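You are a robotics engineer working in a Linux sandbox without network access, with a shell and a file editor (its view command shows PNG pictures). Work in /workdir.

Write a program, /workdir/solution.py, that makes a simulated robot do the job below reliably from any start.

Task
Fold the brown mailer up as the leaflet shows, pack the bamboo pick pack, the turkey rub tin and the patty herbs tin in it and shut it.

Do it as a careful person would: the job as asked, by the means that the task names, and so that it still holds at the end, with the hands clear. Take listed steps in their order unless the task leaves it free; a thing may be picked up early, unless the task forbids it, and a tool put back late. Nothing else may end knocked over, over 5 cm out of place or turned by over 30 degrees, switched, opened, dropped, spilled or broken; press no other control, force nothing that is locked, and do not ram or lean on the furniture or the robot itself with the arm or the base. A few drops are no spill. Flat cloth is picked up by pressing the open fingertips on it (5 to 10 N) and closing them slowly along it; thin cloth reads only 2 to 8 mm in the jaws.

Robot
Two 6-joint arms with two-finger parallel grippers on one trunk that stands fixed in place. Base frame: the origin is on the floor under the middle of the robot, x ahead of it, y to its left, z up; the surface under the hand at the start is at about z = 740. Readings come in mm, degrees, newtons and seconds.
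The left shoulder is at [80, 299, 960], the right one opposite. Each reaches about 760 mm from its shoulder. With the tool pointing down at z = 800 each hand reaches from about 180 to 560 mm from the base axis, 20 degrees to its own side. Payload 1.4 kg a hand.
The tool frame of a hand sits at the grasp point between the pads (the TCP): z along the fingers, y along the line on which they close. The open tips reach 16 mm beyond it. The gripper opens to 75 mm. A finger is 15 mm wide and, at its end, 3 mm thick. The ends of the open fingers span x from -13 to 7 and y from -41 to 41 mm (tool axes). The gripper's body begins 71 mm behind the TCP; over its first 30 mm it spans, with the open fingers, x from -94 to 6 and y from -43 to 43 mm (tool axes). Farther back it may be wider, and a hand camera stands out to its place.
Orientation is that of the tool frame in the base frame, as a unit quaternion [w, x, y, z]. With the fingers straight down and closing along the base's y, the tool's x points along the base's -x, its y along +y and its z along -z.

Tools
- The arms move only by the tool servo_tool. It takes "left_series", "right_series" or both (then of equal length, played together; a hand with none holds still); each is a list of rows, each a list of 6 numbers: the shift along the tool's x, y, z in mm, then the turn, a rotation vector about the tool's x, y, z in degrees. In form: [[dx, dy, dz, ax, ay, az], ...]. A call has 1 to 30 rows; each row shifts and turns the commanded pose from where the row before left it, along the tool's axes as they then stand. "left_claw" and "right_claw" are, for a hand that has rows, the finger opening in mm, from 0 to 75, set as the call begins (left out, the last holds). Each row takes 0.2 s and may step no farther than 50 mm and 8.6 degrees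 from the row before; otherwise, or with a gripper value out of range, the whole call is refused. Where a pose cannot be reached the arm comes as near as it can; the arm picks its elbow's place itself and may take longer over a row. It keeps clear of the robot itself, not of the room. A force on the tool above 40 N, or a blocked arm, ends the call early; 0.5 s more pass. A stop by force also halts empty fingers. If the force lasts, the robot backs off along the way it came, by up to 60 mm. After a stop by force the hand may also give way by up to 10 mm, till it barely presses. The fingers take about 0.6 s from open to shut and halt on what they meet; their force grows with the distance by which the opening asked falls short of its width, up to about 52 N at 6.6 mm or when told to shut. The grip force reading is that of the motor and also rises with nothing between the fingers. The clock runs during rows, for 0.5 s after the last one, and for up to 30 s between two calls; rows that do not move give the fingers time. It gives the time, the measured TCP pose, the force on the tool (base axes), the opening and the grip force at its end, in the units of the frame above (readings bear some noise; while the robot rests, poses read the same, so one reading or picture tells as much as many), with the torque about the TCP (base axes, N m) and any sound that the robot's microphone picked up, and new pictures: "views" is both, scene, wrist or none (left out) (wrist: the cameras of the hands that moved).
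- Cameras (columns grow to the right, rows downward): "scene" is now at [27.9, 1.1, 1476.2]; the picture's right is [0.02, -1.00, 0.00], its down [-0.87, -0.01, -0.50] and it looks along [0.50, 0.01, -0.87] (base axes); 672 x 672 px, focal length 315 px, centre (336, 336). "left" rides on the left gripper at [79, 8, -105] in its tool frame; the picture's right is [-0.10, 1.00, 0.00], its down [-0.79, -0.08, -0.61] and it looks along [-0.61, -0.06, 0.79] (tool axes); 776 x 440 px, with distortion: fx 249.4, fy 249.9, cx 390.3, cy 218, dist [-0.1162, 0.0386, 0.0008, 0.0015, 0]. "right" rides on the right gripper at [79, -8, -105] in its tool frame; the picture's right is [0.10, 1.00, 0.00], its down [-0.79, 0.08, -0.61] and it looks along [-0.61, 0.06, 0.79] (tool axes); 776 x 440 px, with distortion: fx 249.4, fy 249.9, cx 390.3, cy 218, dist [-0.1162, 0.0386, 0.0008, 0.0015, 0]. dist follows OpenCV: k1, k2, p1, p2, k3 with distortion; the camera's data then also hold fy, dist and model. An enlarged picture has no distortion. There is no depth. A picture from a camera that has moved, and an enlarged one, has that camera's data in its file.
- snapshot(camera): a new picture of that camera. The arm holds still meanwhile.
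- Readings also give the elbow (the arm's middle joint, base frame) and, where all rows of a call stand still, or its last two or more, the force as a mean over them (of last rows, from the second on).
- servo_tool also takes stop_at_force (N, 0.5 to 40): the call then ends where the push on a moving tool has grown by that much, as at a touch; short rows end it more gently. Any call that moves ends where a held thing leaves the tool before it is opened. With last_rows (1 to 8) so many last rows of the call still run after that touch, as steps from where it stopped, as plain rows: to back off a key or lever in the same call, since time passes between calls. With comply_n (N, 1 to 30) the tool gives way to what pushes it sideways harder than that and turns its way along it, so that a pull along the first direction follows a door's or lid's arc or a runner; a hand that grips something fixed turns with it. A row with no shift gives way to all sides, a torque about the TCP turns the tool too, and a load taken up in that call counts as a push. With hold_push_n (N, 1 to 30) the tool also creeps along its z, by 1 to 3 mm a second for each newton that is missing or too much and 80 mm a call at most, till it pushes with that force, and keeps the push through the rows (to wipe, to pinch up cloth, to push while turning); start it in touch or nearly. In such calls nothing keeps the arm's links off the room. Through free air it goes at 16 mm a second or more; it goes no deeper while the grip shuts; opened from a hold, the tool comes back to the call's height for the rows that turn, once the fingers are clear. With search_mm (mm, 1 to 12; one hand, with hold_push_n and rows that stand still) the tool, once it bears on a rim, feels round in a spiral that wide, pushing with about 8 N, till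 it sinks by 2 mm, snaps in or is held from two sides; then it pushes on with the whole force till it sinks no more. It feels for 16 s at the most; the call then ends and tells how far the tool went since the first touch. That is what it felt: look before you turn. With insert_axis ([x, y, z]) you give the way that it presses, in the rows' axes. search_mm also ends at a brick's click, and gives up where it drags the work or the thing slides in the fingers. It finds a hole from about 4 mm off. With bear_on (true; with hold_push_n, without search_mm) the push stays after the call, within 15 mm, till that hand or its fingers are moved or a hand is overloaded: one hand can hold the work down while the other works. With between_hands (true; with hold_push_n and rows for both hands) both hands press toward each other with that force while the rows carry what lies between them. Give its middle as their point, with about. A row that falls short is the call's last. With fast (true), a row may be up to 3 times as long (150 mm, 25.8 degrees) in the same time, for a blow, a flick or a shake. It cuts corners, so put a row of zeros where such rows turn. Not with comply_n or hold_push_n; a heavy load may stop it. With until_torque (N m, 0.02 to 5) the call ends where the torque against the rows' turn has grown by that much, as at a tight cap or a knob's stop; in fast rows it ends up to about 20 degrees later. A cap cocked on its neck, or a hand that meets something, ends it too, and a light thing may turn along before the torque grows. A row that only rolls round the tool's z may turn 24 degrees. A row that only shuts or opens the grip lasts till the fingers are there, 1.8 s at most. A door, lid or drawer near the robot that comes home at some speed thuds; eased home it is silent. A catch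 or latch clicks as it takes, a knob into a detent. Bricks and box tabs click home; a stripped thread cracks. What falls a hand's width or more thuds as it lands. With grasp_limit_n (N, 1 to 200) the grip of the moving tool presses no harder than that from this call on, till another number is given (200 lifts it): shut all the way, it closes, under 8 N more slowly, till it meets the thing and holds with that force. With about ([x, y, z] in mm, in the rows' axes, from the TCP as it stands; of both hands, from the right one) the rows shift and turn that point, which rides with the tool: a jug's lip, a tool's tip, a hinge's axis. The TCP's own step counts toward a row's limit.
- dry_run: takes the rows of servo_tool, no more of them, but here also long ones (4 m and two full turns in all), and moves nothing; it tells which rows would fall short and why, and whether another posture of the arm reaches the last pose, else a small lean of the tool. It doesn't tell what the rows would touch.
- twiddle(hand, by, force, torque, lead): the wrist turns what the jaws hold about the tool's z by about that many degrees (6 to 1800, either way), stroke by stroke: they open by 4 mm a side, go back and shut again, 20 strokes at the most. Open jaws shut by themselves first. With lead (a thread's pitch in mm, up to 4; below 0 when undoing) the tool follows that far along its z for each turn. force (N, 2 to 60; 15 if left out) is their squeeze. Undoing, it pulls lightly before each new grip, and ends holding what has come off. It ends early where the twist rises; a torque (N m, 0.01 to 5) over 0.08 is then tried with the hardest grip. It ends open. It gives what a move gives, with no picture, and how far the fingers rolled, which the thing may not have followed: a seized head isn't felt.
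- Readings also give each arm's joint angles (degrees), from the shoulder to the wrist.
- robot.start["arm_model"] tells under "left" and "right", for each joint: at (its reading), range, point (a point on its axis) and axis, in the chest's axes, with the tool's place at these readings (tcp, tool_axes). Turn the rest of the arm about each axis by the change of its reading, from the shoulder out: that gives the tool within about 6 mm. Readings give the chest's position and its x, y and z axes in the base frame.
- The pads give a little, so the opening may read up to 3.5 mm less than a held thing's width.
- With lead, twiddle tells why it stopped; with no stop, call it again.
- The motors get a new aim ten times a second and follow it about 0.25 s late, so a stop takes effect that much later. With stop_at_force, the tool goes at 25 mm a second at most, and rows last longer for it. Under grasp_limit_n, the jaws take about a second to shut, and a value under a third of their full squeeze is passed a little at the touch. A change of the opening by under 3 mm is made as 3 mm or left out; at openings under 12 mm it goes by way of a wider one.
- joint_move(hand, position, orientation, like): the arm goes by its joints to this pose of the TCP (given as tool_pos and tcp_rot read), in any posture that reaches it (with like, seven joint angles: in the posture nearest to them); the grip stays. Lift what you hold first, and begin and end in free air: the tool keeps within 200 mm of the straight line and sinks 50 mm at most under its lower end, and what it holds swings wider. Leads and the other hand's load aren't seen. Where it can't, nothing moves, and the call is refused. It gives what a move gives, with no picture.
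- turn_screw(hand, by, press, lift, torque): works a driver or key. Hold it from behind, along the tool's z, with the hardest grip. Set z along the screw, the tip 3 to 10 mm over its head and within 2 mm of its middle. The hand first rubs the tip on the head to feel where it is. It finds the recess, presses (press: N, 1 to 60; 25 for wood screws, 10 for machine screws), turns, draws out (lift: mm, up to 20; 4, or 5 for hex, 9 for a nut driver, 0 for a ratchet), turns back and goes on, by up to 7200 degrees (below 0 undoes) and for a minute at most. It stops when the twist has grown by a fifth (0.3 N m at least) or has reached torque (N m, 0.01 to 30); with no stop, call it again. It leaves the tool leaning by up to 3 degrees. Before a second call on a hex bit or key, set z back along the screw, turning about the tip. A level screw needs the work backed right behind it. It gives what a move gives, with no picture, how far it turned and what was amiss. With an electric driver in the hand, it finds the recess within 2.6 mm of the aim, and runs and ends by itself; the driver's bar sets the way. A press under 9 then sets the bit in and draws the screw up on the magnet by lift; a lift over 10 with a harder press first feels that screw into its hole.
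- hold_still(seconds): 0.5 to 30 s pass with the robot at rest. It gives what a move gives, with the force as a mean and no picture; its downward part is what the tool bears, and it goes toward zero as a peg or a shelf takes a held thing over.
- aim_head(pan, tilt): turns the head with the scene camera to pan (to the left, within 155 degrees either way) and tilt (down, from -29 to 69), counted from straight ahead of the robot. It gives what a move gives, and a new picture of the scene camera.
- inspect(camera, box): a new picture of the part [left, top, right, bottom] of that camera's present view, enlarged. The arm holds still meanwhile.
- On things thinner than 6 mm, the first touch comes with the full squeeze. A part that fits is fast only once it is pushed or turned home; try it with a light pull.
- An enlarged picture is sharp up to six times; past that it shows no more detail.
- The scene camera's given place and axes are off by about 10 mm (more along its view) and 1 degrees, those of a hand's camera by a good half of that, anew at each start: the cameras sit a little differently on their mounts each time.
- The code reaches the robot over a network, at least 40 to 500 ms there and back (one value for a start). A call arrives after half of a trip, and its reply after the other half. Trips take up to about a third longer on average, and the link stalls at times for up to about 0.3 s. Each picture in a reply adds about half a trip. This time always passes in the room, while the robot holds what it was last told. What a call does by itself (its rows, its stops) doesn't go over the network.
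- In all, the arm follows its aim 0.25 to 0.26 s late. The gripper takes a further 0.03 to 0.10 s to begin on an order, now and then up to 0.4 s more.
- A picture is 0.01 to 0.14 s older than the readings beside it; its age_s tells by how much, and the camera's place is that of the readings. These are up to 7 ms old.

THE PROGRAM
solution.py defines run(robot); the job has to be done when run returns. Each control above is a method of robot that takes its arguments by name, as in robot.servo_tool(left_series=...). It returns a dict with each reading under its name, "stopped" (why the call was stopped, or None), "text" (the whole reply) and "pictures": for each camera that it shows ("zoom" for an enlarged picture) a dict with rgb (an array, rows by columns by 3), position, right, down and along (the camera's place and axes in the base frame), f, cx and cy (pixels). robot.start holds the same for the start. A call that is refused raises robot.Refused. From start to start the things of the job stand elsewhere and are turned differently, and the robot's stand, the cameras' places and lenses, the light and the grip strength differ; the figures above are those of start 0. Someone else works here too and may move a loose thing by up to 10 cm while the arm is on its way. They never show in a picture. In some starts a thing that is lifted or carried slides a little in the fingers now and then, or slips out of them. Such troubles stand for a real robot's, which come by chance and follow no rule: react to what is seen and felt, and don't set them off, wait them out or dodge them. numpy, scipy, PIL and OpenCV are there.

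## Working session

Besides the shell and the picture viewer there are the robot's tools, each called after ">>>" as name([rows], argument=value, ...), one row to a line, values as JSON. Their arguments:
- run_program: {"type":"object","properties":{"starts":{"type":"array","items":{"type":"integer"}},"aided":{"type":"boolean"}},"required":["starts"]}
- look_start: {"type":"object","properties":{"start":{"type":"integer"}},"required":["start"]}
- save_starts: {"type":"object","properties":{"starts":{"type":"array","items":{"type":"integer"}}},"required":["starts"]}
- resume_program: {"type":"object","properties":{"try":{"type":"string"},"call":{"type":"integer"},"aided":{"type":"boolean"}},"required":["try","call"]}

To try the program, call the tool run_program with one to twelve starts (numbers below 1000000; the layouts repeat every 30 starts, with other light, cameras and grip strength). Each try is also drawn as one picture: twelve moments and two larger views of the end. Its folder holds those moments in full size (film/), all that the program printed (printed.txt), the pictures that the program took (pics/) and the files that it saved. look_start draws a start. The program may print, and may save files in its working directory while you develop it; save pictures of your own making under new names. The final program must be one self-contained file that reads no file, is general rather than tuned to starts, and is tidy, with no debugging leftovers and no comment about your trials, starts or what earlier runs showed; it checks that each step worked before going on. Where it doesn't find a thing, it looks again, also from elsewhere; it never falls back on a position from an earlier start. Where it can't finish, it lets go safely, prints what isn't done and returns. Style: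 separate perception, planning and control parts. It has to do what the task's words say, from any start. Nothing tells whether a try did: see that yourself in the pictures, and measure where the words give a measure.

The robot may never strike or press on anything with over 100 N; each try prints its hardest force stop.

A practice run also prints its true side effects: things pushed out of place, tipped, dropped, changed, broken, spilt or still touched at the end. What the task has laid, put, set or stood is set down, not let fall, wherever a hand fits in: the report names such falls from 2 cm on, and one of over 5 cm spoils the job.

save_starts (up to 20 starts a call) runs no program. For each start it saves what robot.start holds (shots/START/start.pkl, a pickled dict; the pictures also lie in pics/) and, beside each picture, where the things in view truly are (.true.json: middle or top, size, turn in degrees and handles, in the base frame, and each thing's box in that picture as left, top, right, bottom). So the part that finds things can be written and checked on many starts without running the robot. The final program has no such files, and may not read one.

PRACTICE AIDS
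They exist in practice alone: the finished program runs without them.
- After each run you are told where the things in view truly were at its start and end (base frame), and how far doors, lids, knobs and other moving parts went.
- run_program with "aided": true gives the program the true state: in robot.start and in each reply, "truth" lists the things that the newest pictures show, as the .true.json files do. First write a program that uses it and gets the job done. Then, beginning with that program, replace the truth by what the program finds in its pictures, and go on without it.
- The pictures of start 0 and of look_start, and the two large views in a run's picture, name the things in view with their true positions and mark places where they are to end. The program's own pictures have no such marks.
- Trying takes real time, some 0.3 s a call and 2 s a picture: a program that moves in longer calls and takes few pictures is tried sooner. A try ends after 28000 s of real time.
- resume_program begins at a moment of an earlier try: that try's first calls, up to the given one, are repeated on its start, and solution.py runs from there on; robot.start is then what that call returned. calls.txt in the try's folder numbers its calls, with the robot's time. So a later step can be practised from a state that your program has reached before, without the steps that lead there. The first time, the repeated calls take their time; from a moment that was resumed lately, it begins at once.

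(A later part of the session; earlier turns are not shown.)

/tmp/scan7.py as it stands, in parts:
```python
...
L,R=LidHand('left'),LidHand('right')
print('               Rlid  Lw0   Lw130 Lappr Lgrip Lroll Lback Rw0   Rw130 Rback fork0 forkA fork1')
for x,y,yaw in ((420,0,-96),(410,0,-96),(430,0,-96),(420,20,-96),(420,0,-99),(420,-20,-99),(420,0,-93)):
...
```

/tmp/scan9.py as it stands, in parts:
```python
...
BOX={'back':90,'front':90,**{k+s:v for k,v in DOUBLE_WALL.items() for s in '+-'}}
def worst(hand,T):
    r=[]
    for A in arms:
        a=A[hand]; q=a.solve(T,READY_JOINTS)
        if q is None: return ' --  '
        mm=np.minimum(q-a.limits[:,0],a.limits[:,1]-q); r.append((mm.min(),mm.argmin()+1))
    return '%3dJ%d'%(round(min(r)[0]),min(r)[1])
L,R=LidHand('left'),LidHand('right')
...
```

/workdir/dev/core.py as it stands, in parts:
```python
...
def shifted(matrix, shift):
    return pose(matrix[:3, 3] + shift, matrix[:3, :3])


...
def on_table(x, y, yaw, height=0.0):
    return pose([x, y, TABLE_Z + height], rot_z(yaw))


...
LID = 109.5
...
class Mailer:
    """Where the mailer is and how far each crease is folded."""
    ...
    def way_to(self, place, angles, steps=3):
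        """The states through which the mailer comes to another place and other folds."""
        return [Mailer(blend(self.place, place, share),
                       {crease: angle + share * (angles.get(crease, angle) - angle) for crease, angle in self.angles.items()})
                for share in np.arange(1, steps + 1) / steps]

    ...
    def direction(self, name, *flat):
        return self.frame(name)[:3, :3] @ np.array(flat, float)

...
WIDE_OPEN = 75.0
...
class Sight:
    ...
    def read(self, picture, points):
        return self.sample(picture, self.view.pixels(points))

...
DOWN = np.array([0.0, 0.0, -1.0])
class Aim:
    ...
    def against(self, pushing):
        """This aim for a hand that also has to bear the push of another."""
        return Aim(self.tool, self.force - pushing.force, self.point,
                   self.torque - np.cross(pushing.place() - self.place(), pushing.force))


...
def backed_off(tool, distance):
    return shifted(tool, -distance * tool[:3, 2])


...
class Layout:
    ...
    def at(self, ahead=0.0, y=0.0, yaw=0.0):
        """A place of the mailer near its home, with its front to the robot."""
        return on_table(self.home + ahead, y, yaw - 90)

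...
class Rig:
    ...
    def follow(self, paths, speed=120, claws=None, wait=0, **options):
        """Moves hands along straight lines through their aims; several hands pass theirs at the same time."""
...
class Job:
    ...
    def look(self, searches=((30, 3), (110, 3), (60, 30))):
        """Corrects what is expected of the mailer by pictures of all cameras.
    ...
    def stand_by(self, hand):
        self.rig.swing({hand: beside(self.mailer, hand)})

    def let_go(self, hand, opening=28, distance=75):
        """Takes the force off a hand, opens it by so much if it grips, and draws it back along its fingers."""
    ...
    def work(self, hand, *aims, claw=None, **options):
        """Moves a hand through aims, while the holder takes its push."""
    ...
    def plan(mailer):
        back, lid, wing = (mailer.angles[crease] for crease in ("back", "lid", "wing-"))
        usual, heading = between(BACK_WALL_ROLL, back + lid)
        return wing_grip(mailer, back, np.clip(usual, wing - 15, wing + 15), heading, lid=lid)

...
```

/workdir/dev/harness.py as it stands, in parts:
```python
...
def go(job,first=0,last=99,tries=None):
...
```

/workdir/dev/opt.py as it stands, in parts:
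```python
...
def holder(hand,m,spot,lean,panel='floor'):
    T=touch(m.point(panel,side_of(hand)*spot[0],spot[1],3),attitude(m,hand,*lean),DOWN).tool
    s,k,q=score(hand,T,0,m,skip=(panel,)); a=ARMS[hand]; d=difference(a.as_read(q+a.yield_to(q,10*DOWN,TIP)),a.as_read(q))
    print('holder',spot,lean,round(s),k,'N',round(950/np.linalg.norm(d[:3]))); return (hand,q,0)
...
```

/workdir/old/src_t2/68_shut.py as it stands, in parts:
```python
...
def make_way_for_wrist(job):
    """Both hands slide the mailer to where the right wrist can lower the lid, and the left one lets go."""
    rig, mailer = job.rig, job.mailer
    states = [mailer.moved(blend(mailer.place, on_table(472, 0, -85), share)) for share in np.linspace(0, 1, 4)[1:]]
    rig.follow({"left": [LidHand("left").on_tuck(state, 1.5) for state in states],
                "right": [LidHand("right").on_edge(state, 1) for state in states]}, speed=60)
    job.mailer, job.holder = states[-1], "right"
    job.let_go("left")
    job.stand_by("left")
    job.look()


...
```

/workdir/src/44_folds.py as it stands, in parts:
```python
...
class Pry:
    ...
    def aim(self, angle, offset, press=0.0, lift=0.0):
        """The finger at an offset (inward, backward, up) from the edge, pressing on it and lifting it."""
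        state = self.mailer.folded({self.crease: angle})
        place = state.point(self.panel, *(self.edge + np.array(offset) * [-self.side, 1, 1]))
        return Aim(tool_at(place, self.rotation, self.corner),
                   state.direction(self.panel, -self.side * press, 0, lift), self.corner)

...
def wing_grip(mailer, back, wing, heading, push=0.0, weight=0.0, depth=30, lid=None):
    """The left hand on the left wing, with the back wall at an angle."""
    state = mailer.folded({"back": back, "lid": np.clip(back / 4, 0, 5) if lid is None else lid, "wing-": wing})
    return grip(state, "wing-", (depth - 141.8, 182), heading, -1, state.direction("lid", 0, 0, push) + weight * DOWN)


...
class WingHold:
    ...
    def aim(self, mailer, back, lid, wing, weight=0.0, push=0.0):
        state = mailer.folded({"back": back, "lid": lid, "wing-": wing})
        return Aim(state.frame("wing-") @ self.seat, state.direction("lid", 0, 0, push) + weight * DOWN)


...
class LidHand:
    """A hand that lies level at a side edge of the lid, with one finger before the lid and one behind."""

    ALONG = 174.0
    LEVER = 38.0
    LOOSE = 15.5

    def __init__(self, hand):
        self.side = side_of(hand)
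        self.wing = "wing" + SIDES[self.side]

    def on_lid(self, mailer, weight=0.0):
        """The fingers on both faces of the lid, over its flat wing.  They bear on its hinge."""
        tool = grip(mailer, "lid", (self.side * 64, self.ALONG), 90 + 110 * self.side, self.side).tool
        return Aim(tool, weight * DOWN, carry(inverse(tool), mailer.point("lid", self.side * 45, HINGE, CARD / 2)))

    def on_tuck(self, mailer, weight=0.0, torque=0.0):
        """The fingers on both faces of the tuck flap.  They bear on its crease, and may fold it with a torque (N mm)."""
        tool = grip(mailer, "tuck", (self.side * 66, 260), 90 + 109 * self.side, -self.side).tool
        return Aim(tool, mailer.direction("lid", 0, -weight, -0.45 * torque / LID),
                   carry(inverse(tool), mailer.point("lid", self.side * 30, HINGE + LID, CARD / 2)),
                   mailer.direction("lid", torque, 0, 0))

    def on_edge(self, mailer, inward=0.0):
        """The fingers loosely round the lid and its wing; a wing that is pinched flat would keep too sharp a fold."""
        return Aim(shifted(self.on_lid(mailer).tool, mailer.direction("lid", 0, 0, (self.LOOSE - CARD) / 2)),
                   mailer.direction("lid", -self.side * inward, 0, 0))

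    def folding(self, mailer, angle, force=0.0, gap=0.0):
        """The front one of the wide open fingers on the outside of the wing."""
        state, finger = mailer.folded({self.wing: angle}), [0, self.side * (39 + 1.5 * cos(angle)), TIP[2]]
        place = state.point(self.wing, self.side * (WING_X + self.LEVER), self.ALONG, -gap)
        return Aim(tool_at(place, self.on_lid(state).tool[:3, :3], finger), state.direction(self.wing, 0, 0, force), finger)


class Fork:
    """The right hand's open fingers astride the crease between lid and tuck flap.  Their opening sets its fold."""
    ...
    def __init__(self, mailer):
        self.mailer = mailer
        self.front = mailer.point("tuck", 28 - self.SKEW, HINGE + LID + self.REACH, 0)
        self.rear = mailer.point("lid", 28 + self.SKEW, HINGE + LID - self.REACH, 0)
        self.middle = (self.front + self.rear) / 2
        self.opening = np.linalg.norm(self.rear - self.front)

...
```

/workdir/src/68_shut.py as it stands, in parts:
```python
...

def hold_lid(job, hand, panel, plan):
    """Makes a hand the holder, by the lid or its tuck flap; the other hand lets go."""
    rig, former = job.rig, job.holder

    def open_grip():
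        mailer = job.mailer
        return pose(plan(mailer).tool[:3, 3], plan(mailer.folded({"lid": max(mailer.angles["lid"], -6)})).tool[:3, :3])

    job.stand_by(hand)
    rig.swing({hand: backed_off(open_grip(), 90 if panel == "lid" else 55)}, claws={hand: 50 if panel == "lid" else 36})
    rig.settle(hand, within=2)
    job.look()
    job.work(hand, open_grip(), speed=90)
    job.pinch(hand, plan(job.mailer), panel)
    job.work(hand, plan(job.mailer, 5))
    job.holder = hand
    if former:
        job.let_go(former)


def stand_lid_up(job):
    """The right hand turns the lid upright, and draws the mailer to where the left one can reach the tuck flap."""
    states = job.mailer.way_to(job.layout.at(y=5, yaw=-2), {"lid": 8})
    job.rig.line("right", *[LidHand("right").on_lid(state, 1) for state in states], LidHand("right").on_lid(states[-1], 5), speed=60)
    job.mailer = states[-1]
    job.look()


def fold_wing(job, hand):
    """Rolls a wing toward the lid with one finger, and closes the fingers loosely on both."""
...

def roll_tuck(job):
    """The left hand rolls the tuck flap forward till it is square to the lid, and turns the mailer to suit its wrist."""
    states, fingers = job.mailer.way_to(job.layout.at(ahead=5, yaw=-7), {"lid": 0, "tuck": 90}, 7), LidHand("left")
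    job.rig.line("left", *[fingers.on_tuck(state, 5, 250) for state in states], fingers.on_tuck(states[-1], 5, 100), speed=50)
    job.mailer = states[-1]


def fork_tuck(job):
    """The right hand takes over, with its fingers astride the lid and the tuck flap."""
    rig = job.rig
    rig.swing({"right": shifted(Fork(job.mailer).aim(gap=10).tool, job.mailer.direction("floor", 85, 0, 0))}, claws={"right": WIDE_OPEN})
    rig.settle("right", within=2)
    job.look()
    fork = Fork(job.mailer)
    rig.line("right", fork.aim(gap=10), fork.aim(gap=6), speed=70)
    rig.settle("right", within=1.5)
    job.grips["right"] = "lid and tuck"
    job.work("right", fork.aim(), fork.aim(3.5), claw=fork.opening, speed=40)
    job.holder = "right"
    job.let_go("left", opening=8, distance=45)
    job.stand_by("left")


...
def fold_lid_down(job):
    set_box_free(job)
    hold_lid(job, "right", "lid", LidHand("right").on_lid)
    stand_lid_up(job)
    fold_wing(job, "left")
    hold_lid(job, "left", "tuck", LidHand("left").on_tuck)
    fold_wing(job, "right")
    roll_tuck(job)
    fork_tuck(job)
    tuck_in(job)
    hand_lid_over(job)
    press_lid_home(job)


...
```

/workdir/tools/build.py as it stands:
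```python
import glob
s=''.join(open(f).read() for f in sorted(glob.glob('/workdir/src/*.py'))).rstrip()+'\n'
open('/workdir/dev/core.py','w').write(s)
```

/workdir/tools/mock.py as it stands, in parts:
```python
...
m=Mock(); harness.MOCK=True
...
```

View /workdir/runs/073_start43/film.png

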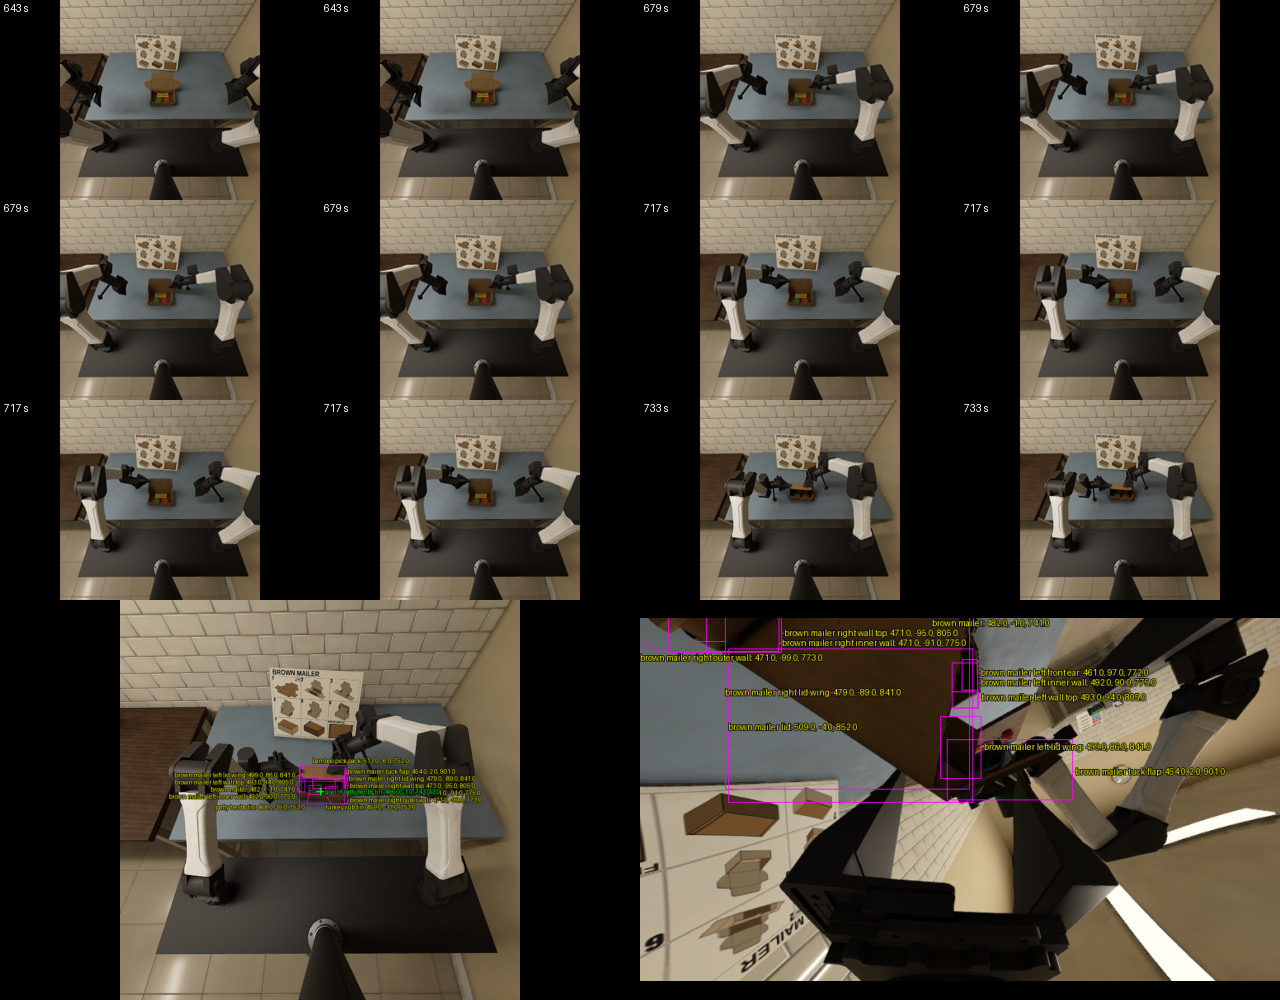

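```bash
cd /workdir && python3 - <<'E'
p='src/44_folds.py'; s=open(p).read()
s=s.replace('ALONG = 174.0','ALONG = 172.0').replace('90 + 110 * self.side, self.side','90 + 107 * self.side, self.side').replace('LOOSE = 15.5','LOOSE = 14.0')
s=s.replace('mailer.direction("lid", 0, -weight, -0.45 * torque / LID)','weight * DOWN')
s=s.replace('self.opening = np.linalg.norm(self.rear - self.front)','self.opening = min(np.linalg.norm(self.rear - self.front), WIDE_OPEN)')
open(p,'w').write(s)
p='src/68_shut.py'; s=open(p).read()
s=s.replace('''"""Makes a hand the holder, by the lid or its tuck flap; the other hand lets go."""
    rig, former = job.rig, job.holder
''','''"""Grips the lid or its tuck flap from the side."""
    rig = job.rig
''').replace('''    job.work(hand, plan(job.mailer, 5))
    job.holder = hand
    if former:
        job.let_go(former)
''','').replace('def hold_lid(','def grip_from_side(').replace('    hold_lid(job','    grip_from_side(job')
s=s.replace('''    job.mailer = states[-1]
    job.look()


def fold_wing''','''    job.mailer, job.holder = states[-1], "right"
    job.look()


def fold_wing''')
a=s.index('def roll_tuck'); b=s.index('def fork_tuck')
s=s[:a]+'''def roll_tuck(job):
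    """The left hand rolls the tuck flap square to the lid and takes over as the holder.  The mailer is turned to suit its wrist."""
    states = job.mailer.way_to(job.layout.at(ahead=5, yaw=-7), {"lid": 0, "tuck": 92}, 7)
    rolling = [LidHand("left").on_tuck(state, 0, 270) for state in states] + [LidHand("left").on_tuck(states[-1], 5, 100)]
    bearing = [LidHand("right").on_lid(state, 1).against(aim) for state, aim in zip(states, rolling)]
    job.rig.follow({"left": rolling, "right": bearing + [LidHand("right").on_lid(states[-1])]}, speed=50)
    job.mailer, job.holder = states[-1], "left"
    job.let_go("right")
    job.stand_by("right")
    job.look()


'''+s[b:]
s=s.replace('''    fold_wing(job, "right")
    roll_tuck(job)
''','''    roll_tuck(job)
    fold_wing(job, "right")
''')
open(p,'w').write(s)
E
python3 tools/build.py; CHECK=1 CL=9 python3 tools/mock.py 13 1 12 2>&1 | grep -E "grip_from|stand_lid|fold_wing|roll_tuck|fork|lower_lid|hand_lid|press_lid|calls|Error|error" | sed 's/shut:[0-9]*>fold_lid_down:[0-9]*>//' | cut -c1-200 | grep -E "JOINT|GAP|roll_|tuck=|calls|rror"
python3 - <<'E'
s=open('/tmp/scan7.py').read()
a=s.index("print('               Rlid")
s=s[:a]+'''for home in (420,435):
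  for dx,dyaw in ((0,0),(8,-2),(8,2),(-8,2),(-8,-2)):
    m0=Mailer(on_table(home+dx,0,-90+dyaw),{**BOX,'lid':-12}); m=Mailer(on_table(home+dx,5,-92+dyaw),{**BOX,'lid':6,'tuck':-3}); t=Mailer(on_table(home+5+dx,0,-97+dyaw),{**BOX,'lid':0,'tuck':92})
    print(home,dx,dyaw,*[worst(h,T) for h,T in (('right',backed_off(R.on_lid(m0).tool,90)),('right',R.on_lid(m0).tool),('right',R.on_lid(m).tool),('left',backed_off(L.folding(m,0,gap=22).tool,40)),('left',L.folding(m,130).tool),('left',backed_off(L.on_edge(m).tool,75)),('left',backed_off(L.on_tuck(m).tool,55)),('left',L.on_tuck(m).tool))],'|',min(worst('left',L.on_tuck(u).tool) for u in m.way_to(t.place,t.angles,7)),
      *[worst(h,T) for h,T in (('right',backed_off(R.folding(t,0,gap=22).tool,40)),('right',R.folding(t,130).tool),('right',backed_off(R.on_edge(t).tool,75)),('right',shifted(Fork(t).aim(gap=10).tool,t.direction('floor',85,0,0))),('left',backed_off(L.on_tuck(t).tool,45)))])
'''
open('/tmp/scan9.py','w').write(s)
E
python3 /tmp/scan9.py
```

```text
234 fold_wing:2475  JOINT=8[[-3.0, 62.0, 52.0, 80.0, 18.0, -108.0]]
247 roll_tuck:2495 r:wing+=-0f- l:wing-=4f+
248 roll_tuck:2497>let_go:1881 r:wing+=-0f+ l:wing-=4f+
249 roll_tuck:2497>let_go:1883 r:wing+=4rail l:wing-=4f+
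250 roll_tuck:2497>let_go:1886 r:wing+=4rail l:wing-=4f+
263 fork_tuck:2512 r:lid=3f- r:tuck=8f+ l:wing-=4f+
264 fork_tuck:2514>let_go:1881 l:wing-=4f+ r:lid=3f- r:tuck=8f+
265 fork_tuck:2514>let_go:1883 l:tuck=5f+ l:wing-=1f+ r:lid=3f- r:tuck=8f+
266 fork_tuck:2514>let_go:1886 l:tuck=5f+ l:wing-=1f+ r:lid=3f- r:tuck=8f+
268 tuck_in:2528>lower_lid:2521 r:lid=3f- r:tuck=8f+
269 tuck_in:2528>lower_lid:2521 r:lid=3f- r:tuck=8f+
270 tuck_in:2528>lower_lid:2521 r:lid=3f- r:tuck=9f+
271 tuck_in:2528>lower_lid:2521 r:lid=2f- r:tuck=9f+ r:wing+=8f-
272 tuck_in:2528>lower_lid:2521 r:lid=2f- r:tuck=9f+ r:wing+=7f-
275 hand_lid_over:2537 r:lid=3f- GAP=24
276 hand_lid_over:2540>let_go:1881 r:lid=3f- GAP=24
277 hand_lid_over:2540>let_go:1883 r:lid=5f- GAP=23
278 hand_lid_over:2540>let_go:1886 r:lid=5f- GAP=23
13 560 s 283 calls i[ 455. -416.] i[510. 432.] B[380.   0.]-90 cal14
420 0 0   9J4  14J5  19J5   9J6  15J5  12J5  14J5  13J6 |   4J4  14J5  20J5  15J5  21J5   1J4
420 8 -2  13J5  15J5  20J5  -1J4  14J5  12J5  14J5  14J5 |   7J4  14J5  22J5  16J5  21J5   3J4
420 8 2  -2J4  13J5  18J5  12J5  16J5  12J5  14J5   8J6 |   5J4  13J5  19J5  14J5  21J5   1J4
420 -8 2   3J4  13J5  18J5  12J5  16J5  12J5  14J5   8J6 |   2J4  13J5  19J5  14J5  21J5  -2J4
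420 -8 -2  13J5  15J5  21J5   4J6  14J5  12J5  14J5  14J5 |   4J4  14J5  22J5  16J5  21J5   0J4
435 0 0   5J4  14J5  19J5   8J4  14J5  12J5  14J5  14J6 |   7J4  14J5  20J5  15J5  21J5   3J4
435 8 -2  13J4  14J5  20J5 -11J4  14J5  12J5  14J5  14J5 |  10J4  14J5  21J5  16J5  21J5   6J4
435 8 2  -7J4  13J5  17J5  12J5  15J5  12J5  14J5   9J6 |   7J4  13J5  19J5  14J5  18J4   4J4
435 -8 2  -1J4  13J5  18J5  12J5  16J5  12J5  14J5   8J6 |   4J4  13J5  19J5  14J5  21J5   1J4
435 -8 -2  13J5  15J5  20J5   0J4  14J5  12J5  14J5  14J5 |   7J4  14J5  22J5  16J5  21J5   3J4
```

```bash
cd /workdir && sed -i 's/90 + 107 \* self.side, self.side/90 + 110 * self.side, self.side/' src/44_folds.py && sed -i 's/job.layout.at(ahead=5, yaw=-7), {"lid": 0, "tuck": 92}, 7/job.layout.at(ahead=12, y=-5, yaw=-7), {"lid": -1, "tuck": 91}, 7/; s/job.layout.at(y=5, yaw=-2)/job.layout.at(y=5, yaw=-1.5)/' src/68_shut.py && python3 tools/build.py && sed -i "s/home+5+dx,0,-97+dyaw),{\*\*BOX,'lid':0,'tuck':92}/home+12+dx,-5,-97+dyaw),{**BOX,'lid':-1,'tuck':91}/; s/-92+dyaw/-91.5+dyaw/" /tmp/scan9.py && python3 /tmp/scan9.py; CHECK=1 CL=12 python3 tools/mock.py 13 1 12 2>&1 | grep -E "grip_from|stand_lid|fold_wing|roll_tuck|calls|Error|error" | sed 's/shut:[0-9]*>fold_lid_down:[0-9]*>//' | cut -c1-200 | grep -E "JOINT|GAP|tuck=|calls|rror"
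```

```text
420 0 0  10J4  17J5  22J5  14J6  18J5  15J5  14J5  12J6 |   9J4  17J5  22J5  18J5  21J5   6J4
420 8 -2  16J4  17J5  23J5   8J4  17J5  15J5  14J5  14J5 |  11J4  17J5  23J5  18J5  21J5   8J5
420 8 2   0J4  16J5  20J5  15J5  19J5  15J5  14J5   7J6 |   9J4  16J5  21J5  17J5  15J4   6J4
420 -8 2   4J4  16J5  21J5  15J5  19J5  15J5  14J5   6J6 |   6J4  16J5  21J5  17J5  19J4   3J4
420 -8 -2  16J5  17J5  23J5  10J6  17J5  15J5  14J5  15J5 |   9J4  17J5  23J5  18J5  21J5   6J4
435 0 0   6J4  17J5  21J5  14J6  18J5  15J5  14J5  13J6 |  11J4  17J5  22J5  18J5  21J4   9J4
435 8 -2  12J4  17J5  23J5   1J4  17J5  15J5  14J5  14J5 |  13J5  17J5  23J5  18J5  21J5   8J5
435 8 2  -6J4  16J5  20J5  15J5  19J5  15J5  14J5   7J6 |  10J6  16J5  21J5  17J5  11J4   9J4
435 -8 2   0J4  16J5  20J5  15J5  19J5  15J5  14J5   7J6 |   8J4  16J5  21J5  17J5  15J4   6J4
435 -8 -2  16J4  17J5  23J5   8J4  17J5  15J5  14J5  14J5 |  11J4  17J5  23J5  18J5  21J5   8J5
232 grip_from_side:2459>pinch:1940 r:tuck=10f- r:wing+=-2f-
233 stand_lid_up:2465 r:tuck=10f- r:wing+=-0f-
235 fold_wing:2476 r:tuck=10f- r:wing+=-0f- l:wing-=3f-
236 fold_wing:2477 l:wing-=0f- r:tuck=10f- r:wing+=-0f-
237 fold_wing:2479 l:wing-=5rail r:tuck=10f- r:wing+=-0f-
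238 fold_wing:2481 l:lid=0f+ l:tuck=10f+ l:wing-=0f+ r:tuck=10f- r:wing+=-0f-
239 fold_wing:2482>let_go:1881 l:lid=-0f+ l:tuck=10f+ l:wing-=0f+ r:tuck=10f- r:wing+=-0f-
240 fold_wing:2482>let_go:1883 l:lid=5f+ l:tuck=11f+ l:wing-=5rail r:tuck=10f- r:wing+=-0f-
241 fold_wing:2482>let_go:1886 l:lid=5f+ l:tuck=11f+ l:wing-=5rail r:tuck=10f- r:wing+=-0f-
245 grip_from_side:2458 r:tuck=10f- r:wing+=-0f-
246 grip_from_side:2459>pinch:1940 r:tuck=10f- r:wing+=-0f-
247 roll_tuck:2495 r:tuck=9f+ r:wing+=-0f- l:wing-=4f+
248 roll_tuck:2497>let_go:1881 r:tuck=9f+ r:wing+=-0f- l:wing-=4f+
249 roll_tuck:2497>let_go:1883 r:tuck=9f+ r:wing+=4rail l:wing-=4f+
250 roll_tuck:2497>let_go:1886 r:tuck=9f+ r:wing+=4rail l:wing-=4f+
254 fold_wing:2477 r:wing+=-2f+ l:wing-=4f+ r:tuck=9f+
255 fold_wing:2479 r:tuck=9f+ r:wing+=4rail l:wing-=4f+
256 fold_wing:2481 r:lid=-0f- r:tuck=9f+ r:wing+=-1f- l:wing-=4f+
257 fold_wing:2482>let_go:1881 r:lid=-0f- r:tuck=9f+ r:wing+=-1f- l:wing-=4f+
258 fold_wing:2482>let_go:1883 r:lid=5f- r:tuck=9f+ r:wing+=4rail l:wing-=4f+
259 fold_wing:2482>let_go:1886 r:lid=5f- r:tuck=9f+ r:wing+=4rail l:wing-=4f+
13 559 s 283 calls i[ 455. -416.] i[510. 432.] B[380.   0.]-90 cal14
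```

>>> resume_program(try="067_start43", call=429, aided=true)

```text
start 43: the program ran to its end; ended at 780 s after 127 calls; force stops 0; side effects: none; picture: runs/074_start43/film.png
truly, at the start (base frame, mm): brown mailer middle [385.0, 28.0, 741.0], turned -110.0 degrees; bamboo pick pack middle [477.0, -376.0, 749.0], turned -66.0 degrees; brown mailer inside top [389.0, 27.0, 743.0], turned -110.0 degrees; turkey rub tin middle [453.0, 363.0, 750.0], turned 59.0 degrees; patty herbs tin middle [554.0, 234.0, 750.0], turned 90.0 degrees; brown mailer left front ear middle [344.0, 170.0, 741.0], turned to -0.0 degrees (shut 90.0, open 0.0); brown mailer left wall top middle [440.0, 183.0, 741.0], turned to 0.0 degrees (shut 90.0, open 0.0); brown mailer left outer wall middle [429.0, 151.0, 741.0], turned to -0.0 degrees (shut 90.0, open 0.0); brown mailer left inner wall middle [452.0, 216.0, 741.0], turned to 0.0 degrees (shut 90.0, open 0.0); brown mailer right wall top middle [330.0, -127.0, 741.0], turned to 0.0 degrees (shut 90.0, open 0.0); brown mailer right inner wall middle [319.0, -160.0, 741.0], turned to 0.0 degrees (shut 90.0, open 0.0); brown mailer right outer wall middle [342.0, -94.0, 741.0], turned to -0.0 degrees (shut 90.0, open 0.0); brown mailer right front ear middle [263.0, -56.0, 741.0], turned to -0.0 degrees (shut 90.0, open 0.0); brown mailer front wall middle [302.0, 57.0, 741.0], turned to 0.0 degrees (shut 90.0, open 0.0); brown mailer right back ear middle [427.0, -114.0, 741.0], turned to 0.0 degrees (shut 90.0, open 0.0); brown mailer left back ear middle [507.0, 112.0, 741.0], turned to 0.0 degrees (shut 90.0, open 0.0)
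truly, at the end (base frame, mm): brown mailer right wall top middle [437.0, -89.0, 805.0], turned to 80.8 degrees (shut 90.0, open 0.0); brown mailer left wall top middle [461.0, 100.0, 805.0], turned to 80.4 degrees (shut 90.0, open 0.0); brown mailer right outer wall middle [436.0, -92.0, 773.0], turned to 89.6 degrees (shut 90.0, open 0.0); brown mailer right inner wall middle [437.0, -85.0, 775.0], turned to 98.4 degrees (shut 90.0, open 0.0); brown mailer right lid wing middle [439.0, -81.0, 779.0], turned to 89.1 degrees (shut 90.0, open 0.0); brown mailer left outer wall middle [462.0, 103.0, 773.0], turned to 89.6 degrees (shut 90.0, open 0.0); brown mailer left inner wall middle [461.0, 96.0, 775.0], turned to 98.9 degrees (shut 90.0, open 0.0); brown mailer left lid wing middle [461.0, 92.0, 779.0], turned to 89.1 degrees (shut 90.0, open 0.0); brown mailer front wall middle [392.0, 13.0, 773.0], turned to 89.3 degrees (shut 90.0, open 0.0)
truly, parts that move: brown mailer left front ear turns from 90 (shut) to 0 (open) degrees: -0 at the start, -0 to 89.5 on the way, 89.5 at the end; brown mailer left wall top turns from 90 (shut) to 0 (open) degrees: 0 at the start, 0 to 80.4 on the way, 80.4 at the end; brown mailer left outer wall turns from 90 (shut) to 0 (open) degrees: -0 at the start, -0 to 89.6 on the way, 89.6 at the end; brown mailer left inner wall turns from 90 (shut) to 0 (open) degrees: 0 at the start, 0 to 99 on the way, 98.9 at the end; brown mailer right wall top turns from 90 (shut) to 0 (open) degrees: 0 at the start, 0 to 80.8 on the way, 80.8 at the end; brown mailer right inner wall turns from 90 (shut) to 0 (open) degrees: 0 at the start, 0 to 98.5 on the way, 98.4 at the end; brown mailer right outer wall turns from 90 (shut) to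 0 (open) degrees: -0 at the start, -0 to 89.6 on the way, 89.6 at the end; brown mailer right front ear turns from 90 (shut) to 0 (open) degrees: -0 at the start, -0 to 89.5 on the way, 89.5 at the end
```

```bash
cd /workdir && sed -E 's/BAM\([^)]*\) //; s/PAT\([^)]*\) //; s/ (F|B)(8|9)[0-9]//g' runs/074_start43/log.txt | cut -c1-170 | sed -n '16,200p'
```

```text
450 g>fold_wing:2481  l<4,-5,-2|-0,-0,0|14.2> r<1,-4,1|-3,1,-6|2.1> [428,11,-91] TUR(37,-17,13) w-160 L4
451 fold_wing>let_go:1881  l<-0,0,-1|-0,-0,0|14.2> r<2,-3,-0|-2,1,-6|2.1> [428,11,-91] TUR(37,-17,13) w-161 L4
452 fold_wing>let_go:1883  l<-1,-3,-2|0,0,0|26.2> r<2,-3,-0|-2,1,-6|2.1> [428,11,-91] TUR(37,-17,13) w-147 L4
453 fold_wing>let_go:1886  l<-1,1,-0|0,-0,0|26.2> r<2,-3,-0|-2,1,-6|2.1> [428,11,-91] TUR(37,-17,13) w-88 L4
454 fold_wing>stand_by:1874  l<1,0,-1|-0,-0,1|26.2> [428,11,-91] TUR(37,-17,13) L4 w-88
457 LOOK g>fold_wing:2485 [421.8   5.5] -91.2  L6 w-88 | off 3 a0.78  t=678 real=111
  TRUE [420.8   5.9] -91.4 tilt -0 L4 w-88 
461 grip_from_side>stand_by:1874  l<0,2,-0|-0,0,0|26.2> 
462 fold_lid_down>grip_from_side:2455  l<0,-0,-1|0,1,0|36.1> [428,11,-91] TUR(37,-17,13) L4 w-88
465 LOOK fold_lid_down>grip_from_side:2457 [421.9   5.6] -91.3  L5 w-88 | off 0 a0.75  t=686 real=145
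466 fold_lid_down>grip_from_side:2458  l<1,-1,-0|-0,0,-0|36.1> r<2,-3,-0|-2,1,-6|2.1> 
467 grip_from_side>pinch:1940  l<1,-1,-1|-0,0,0|1.9> r<2,-3,-0|-2,1,-6|2.1> [428,11,-91] TUR(37,-17,13) T-2 L4 w-88
468 g>roll_tuck:2495  l<-1,-1,-1|1,0,-4|1.9> r<0,0,3|-1,0,-1|2.1> [440,4,-96] TUR(37,-21,13) w-88 T90
469 roll_tuck>let_go:1881  r<0,-0,-0|-0,-0,-0|2.1> l<-1,-2,-0|1,0,-6|2.1> [440,4,-96] TUR(37,-21,13) w-88 T89
470 roll_tuck>let_go:1883  r<-0,-1,0|-0,-0,-0|30.1> l<-1,-2,-0|1,0,-6|2.1> [440,4,-96] TUR(37,-21,13) w-88 T90
471 roll_tuck>let_go:1886  r<2,-3,-3|-1,1,-0|30.1> l<-1,-2,-0|1,0,-6|2.1> [440,4,-96] TUR(37,-21,13) w-88 T89
472 roll_tuck>stand_by:1874  r<3,-1,0|-0,0,-1|30.1> [440,4,-96] TUR(37,-21,13) w-88 T89
475 LOOK g>roll_tuck:2499 [433.9  -2. ] -96.7  T88 w-88 | off 4 a0.86  t=702 real=212
  TRUE [432.5  -1.6] -96.7 tilt -0 w-88 T89 
479 g>fold_wing:2475  r<1,-1,1|-1,0,-0|74.5> [440,4,-96] TUR(37,-21,13) w-88 T89
480 g>fold_wing:2476  r<1,-1,-0|-1,0,-0|74.5> l<-1,-2,-0|1,1,-6|2.1> [440,4,-96] TUR(37,-21,13) w-88 T89
481 g>fold_wing:2477  r<0,3,3|-2,1,-1|74.5> l<2,-6,-1|3,-2,-6|1.9> [440,3,-97] TUR(38,-21,13) w+143 w-88 L3 T88
482 g>fold_wing:2479  r<-1,-5,0|-1,0,-0|44.7> l<1,-3,-1|2,1,-5|1.9> [441,3,-97] TUR(38,-22,13) w+136 w-88 L2 T88
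483 g>fold_wing:2481  r<-2,-5,0|-1,0,-1|13.9> l<1,-3,-0|2,1,-5|1.9> [440,2,-97] TUR(37,-21,13) w+159 w-88 L2 T88
484 fold_wing>let_go:1881  r<2,1,0|-1,-0,-0|13.9> l<-0,-2,-0|1,1,-5|1.9> [440,2,-97] TUR(37,-21,13) w+158 w-88 L2 T88
485 fold_wing>let_go:1883  r<2,-1,-1|-1,0,-0|26.1> l<-0,-3,-1|1,1,-5|1.9> [440,2,-97] TUR(37,-21,13) w+146 w-88 L2 T88
486 fold_wing>let_go:1886  r<2,-2,-3|-1,1,0|25.9> l<-0,-3,-1|1,1,-5|1.9> [440,2,-97] TUR(37,-21,13) w-88 w+88 T88 L2
487 fold_wing>stand_by:1874  r<1,-2,1|-0,0,-1|25.9> [440,2,-97] TUR(37,-21,13) w-88 T88 L2 w+88
490 LOOK g>fold_wing:2485 [434.1  -3.8] -97.7  T87 w+90 w-88 | off 4 a0.83  t=721 real=280
  TRUE [432.6  -3.5] -97.8 tilt -0 w-88 T88 L2 w+88 
494 g>fork_tuck:2505  r<2,-2,-0|0,-1,0|74.5> [440,2,-97] TUR(37,-21,13) w-88 w+88 T88 L2
495 fork_tuck>settle:1773  r<1,-1,-0|-0,-0,0|74.5> [440,2,-97] TUR(37,-21,13) w-88 w+88 T88 L3
498 LOOK g>fork_tuck:2507 [434.1  -3.8] -97.7  T87 w+91 w-89 | off 0 a0.84  t=726 real=300
499 g>fork_tuck:2509  r<0,-0,0|-1,0,-0|74.5> [440,2,-97] TUR(37,-21,13) T88 w-88 L3 w+88
500 g>fork_tuck:2512  r<0,0,-2|-1,0,-3|64.6> l<-0,-3,0|1,1,-2|2.1> [440,2,-97] TUR(37,-21,13) T87 w-88 L3 w+88
501 fork_tuck>let_go:1881  l<-1,-1,1|1,0,-1|1.9> r<1,1,-2|-1,0,-3|64.6> 
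502 fork_tuck>let_go:1883  l<-1,-0,0|0,0,-0|10.0> r<1,-1,-2|-1,0,-3|64.6> [440,2,-97] TUR(37,-21,13) T86 w-88 L4 w+88
503 fork_tuck>let_go:1886  l<-0,-0,-1|0,0,-0|10.0> r<1,-1,-2|-1,0,-3|64.6> [440,2,-97] TUR(37,-21,13) T86 L4 w+88 w-88
504 fork_tuck>stand_by:1874  l<1,-1,-2|-0,0,1|10.0> [440,2,-97] TUR(37,-21,13) T87 L4 w+88 w-88
  TRUE [432.8  -3.6] -97.9 tilt -0 T87 L4 w+88 w-88 [ 28.6 245.7  23.4]
508 g>lower_lid:2521  r<1,-4,-6|-0,0,-5|62.1> [440,2,-97] TUR(37,-21,13) T94 L13 w+88 w-88
  TRUE [432.9  -3.6] -98.0 tilt -0 T94 L13 w+88 w-88 [ 28.6 248.5  25.4]
512 g>lower_lid:2521  r<2,-6,-7|-1,1,-5|57.4> [440,2,-97] TUR(37,-21,13) T99 L21 w+88 w-88
  TRUE [432.7  -3.6] -98.0 tilt -0 T99 L21 w+88 w-88 [ 29.5 248.9  24.9]
516 g>lower_lid:2521  r<3,-8,-9|-1,1,-5|54.8> [440,2,-97] TUR(37,-21,13) T103 L30 w+88 w-88
  TRUE [432.6  -3.8] -97.9 tilt -0 T103 L30 w+88 w-88 [ 30.3 250.8  24.6]
520 g>lower_lid:2521  r<4,-8,-9|-1,1,-5|51.1> [440,2,-97] TUR(38,-22,13) T109 L38 w+88 w-88
  TRUE [432.4  -3.8] -98.2 tilt -0 T109 L38 w+88 w-88 [ 31.1 251.7  23.7]
524 g>lower_lid:2521  r<2,-10,-12|-2,2,-5|48.6> [440,2,-97] TUR(37,-22,13) T110 L58 w+88 w-88
  TRUE [432.3  -3.8] -98.1 tilt -0 T110 L58 w+88 w-88 [ 29.9 252.4  21.2]
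530 LOOK fold_lid_down>tuck_in:2529 [433.6  -4.3] -98.0  L56 T109 w+91 w-88 | off 1 a0.83  t=750 real=377
531 g>lower_lid:2521  r<-4,-2,1|-4,5,-7|48.0> [447,4,-98] TUR(36,-20,13) T105 L69 w+89 w-89
  TRUE [439.7  -1.8] -98.6 tilt -0 T104 L69 w+89 w-89 [ 27.8 254.7  15.7]
535 g>hand_lid_over:2536  l<3,-3,-0|-0,0,0|0.0> [447,4,-98] TUR(36,-20,13) T104 L69 w+89 w-89
536 g>hand_lid_over:2537  l<1,-1,1|0,-0,-2|0.0> r<-4,-1,3|-4,5,-4|48.1> [448,4,-98] TUR(36,-21,13) T104 L71 w+89 w-89
537 hand_lid_over>let_go:1881  r<-3,-1,2|-5,4,-4|48.1> [449,5,-97] TUR(36,-22,13) T102 L72 w+89 w-89
538 hand_lid_over>let_go:1883  r<-2,1,3|-5,4,-4|52.0> [449,6,-97] TUR(37,-22,13) T102 L72 w+89 w-89
539 hand_lid_over>let_go:1886  r<-1,2,-0|-3,3,-2|52.0> [449,6,-97] TUR(37,-22,13) T102 L72 w-89 w+89
540 hand_lid_over>stand_by:1874  r<3,1,3|-1,1,-2|52.0> [449,6,-97] TUR(37,-22,13) T102 L72 w-89 w+89
543 LOOK g>hand_lid_over:2543 [442.5  -0.5] -98.1  L92 T85 w+91 w-88 | off 10 a0.86 ERR T-17 L+20 t=765 real=428
  TRUE [441.4  -0. ] -98.1 tilt -0 T102 L72 w-89 w+89 
547 g>press_lid_home:2549  l<0,-6,-0|0,1,-13|0.0> [449,6,-97] TUR(37,-22,13) L92 T88 w-89 w+89
548 g>press_lid_home:2551  l<3,-1,-2|-1,0,1|0.0> 
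549 press_lid_home>stand_by:1874  l<0,1,-3|-0,-0,1|0.0> [449,6,-97] TUR(37,-22,13) w-89 w+89 L92
552 LOOK g>press_lid_home:2553 [442.9  -0.7] -98.0  L91 T86 w+93 w-93 | off 1 a0.90  t=775 real=453
  TRUE [441.5  -0. ] -98.2 tilt -0 w-89 w+89 L92 T88 
556 shut>park:1871  l<1,2,-0|0,-0,-0|0.0> r<1,-1,1|-0,0,-1|52.0> [449,6,-97] TUR(37,-22,13) w+89 w-89
END call 556
```

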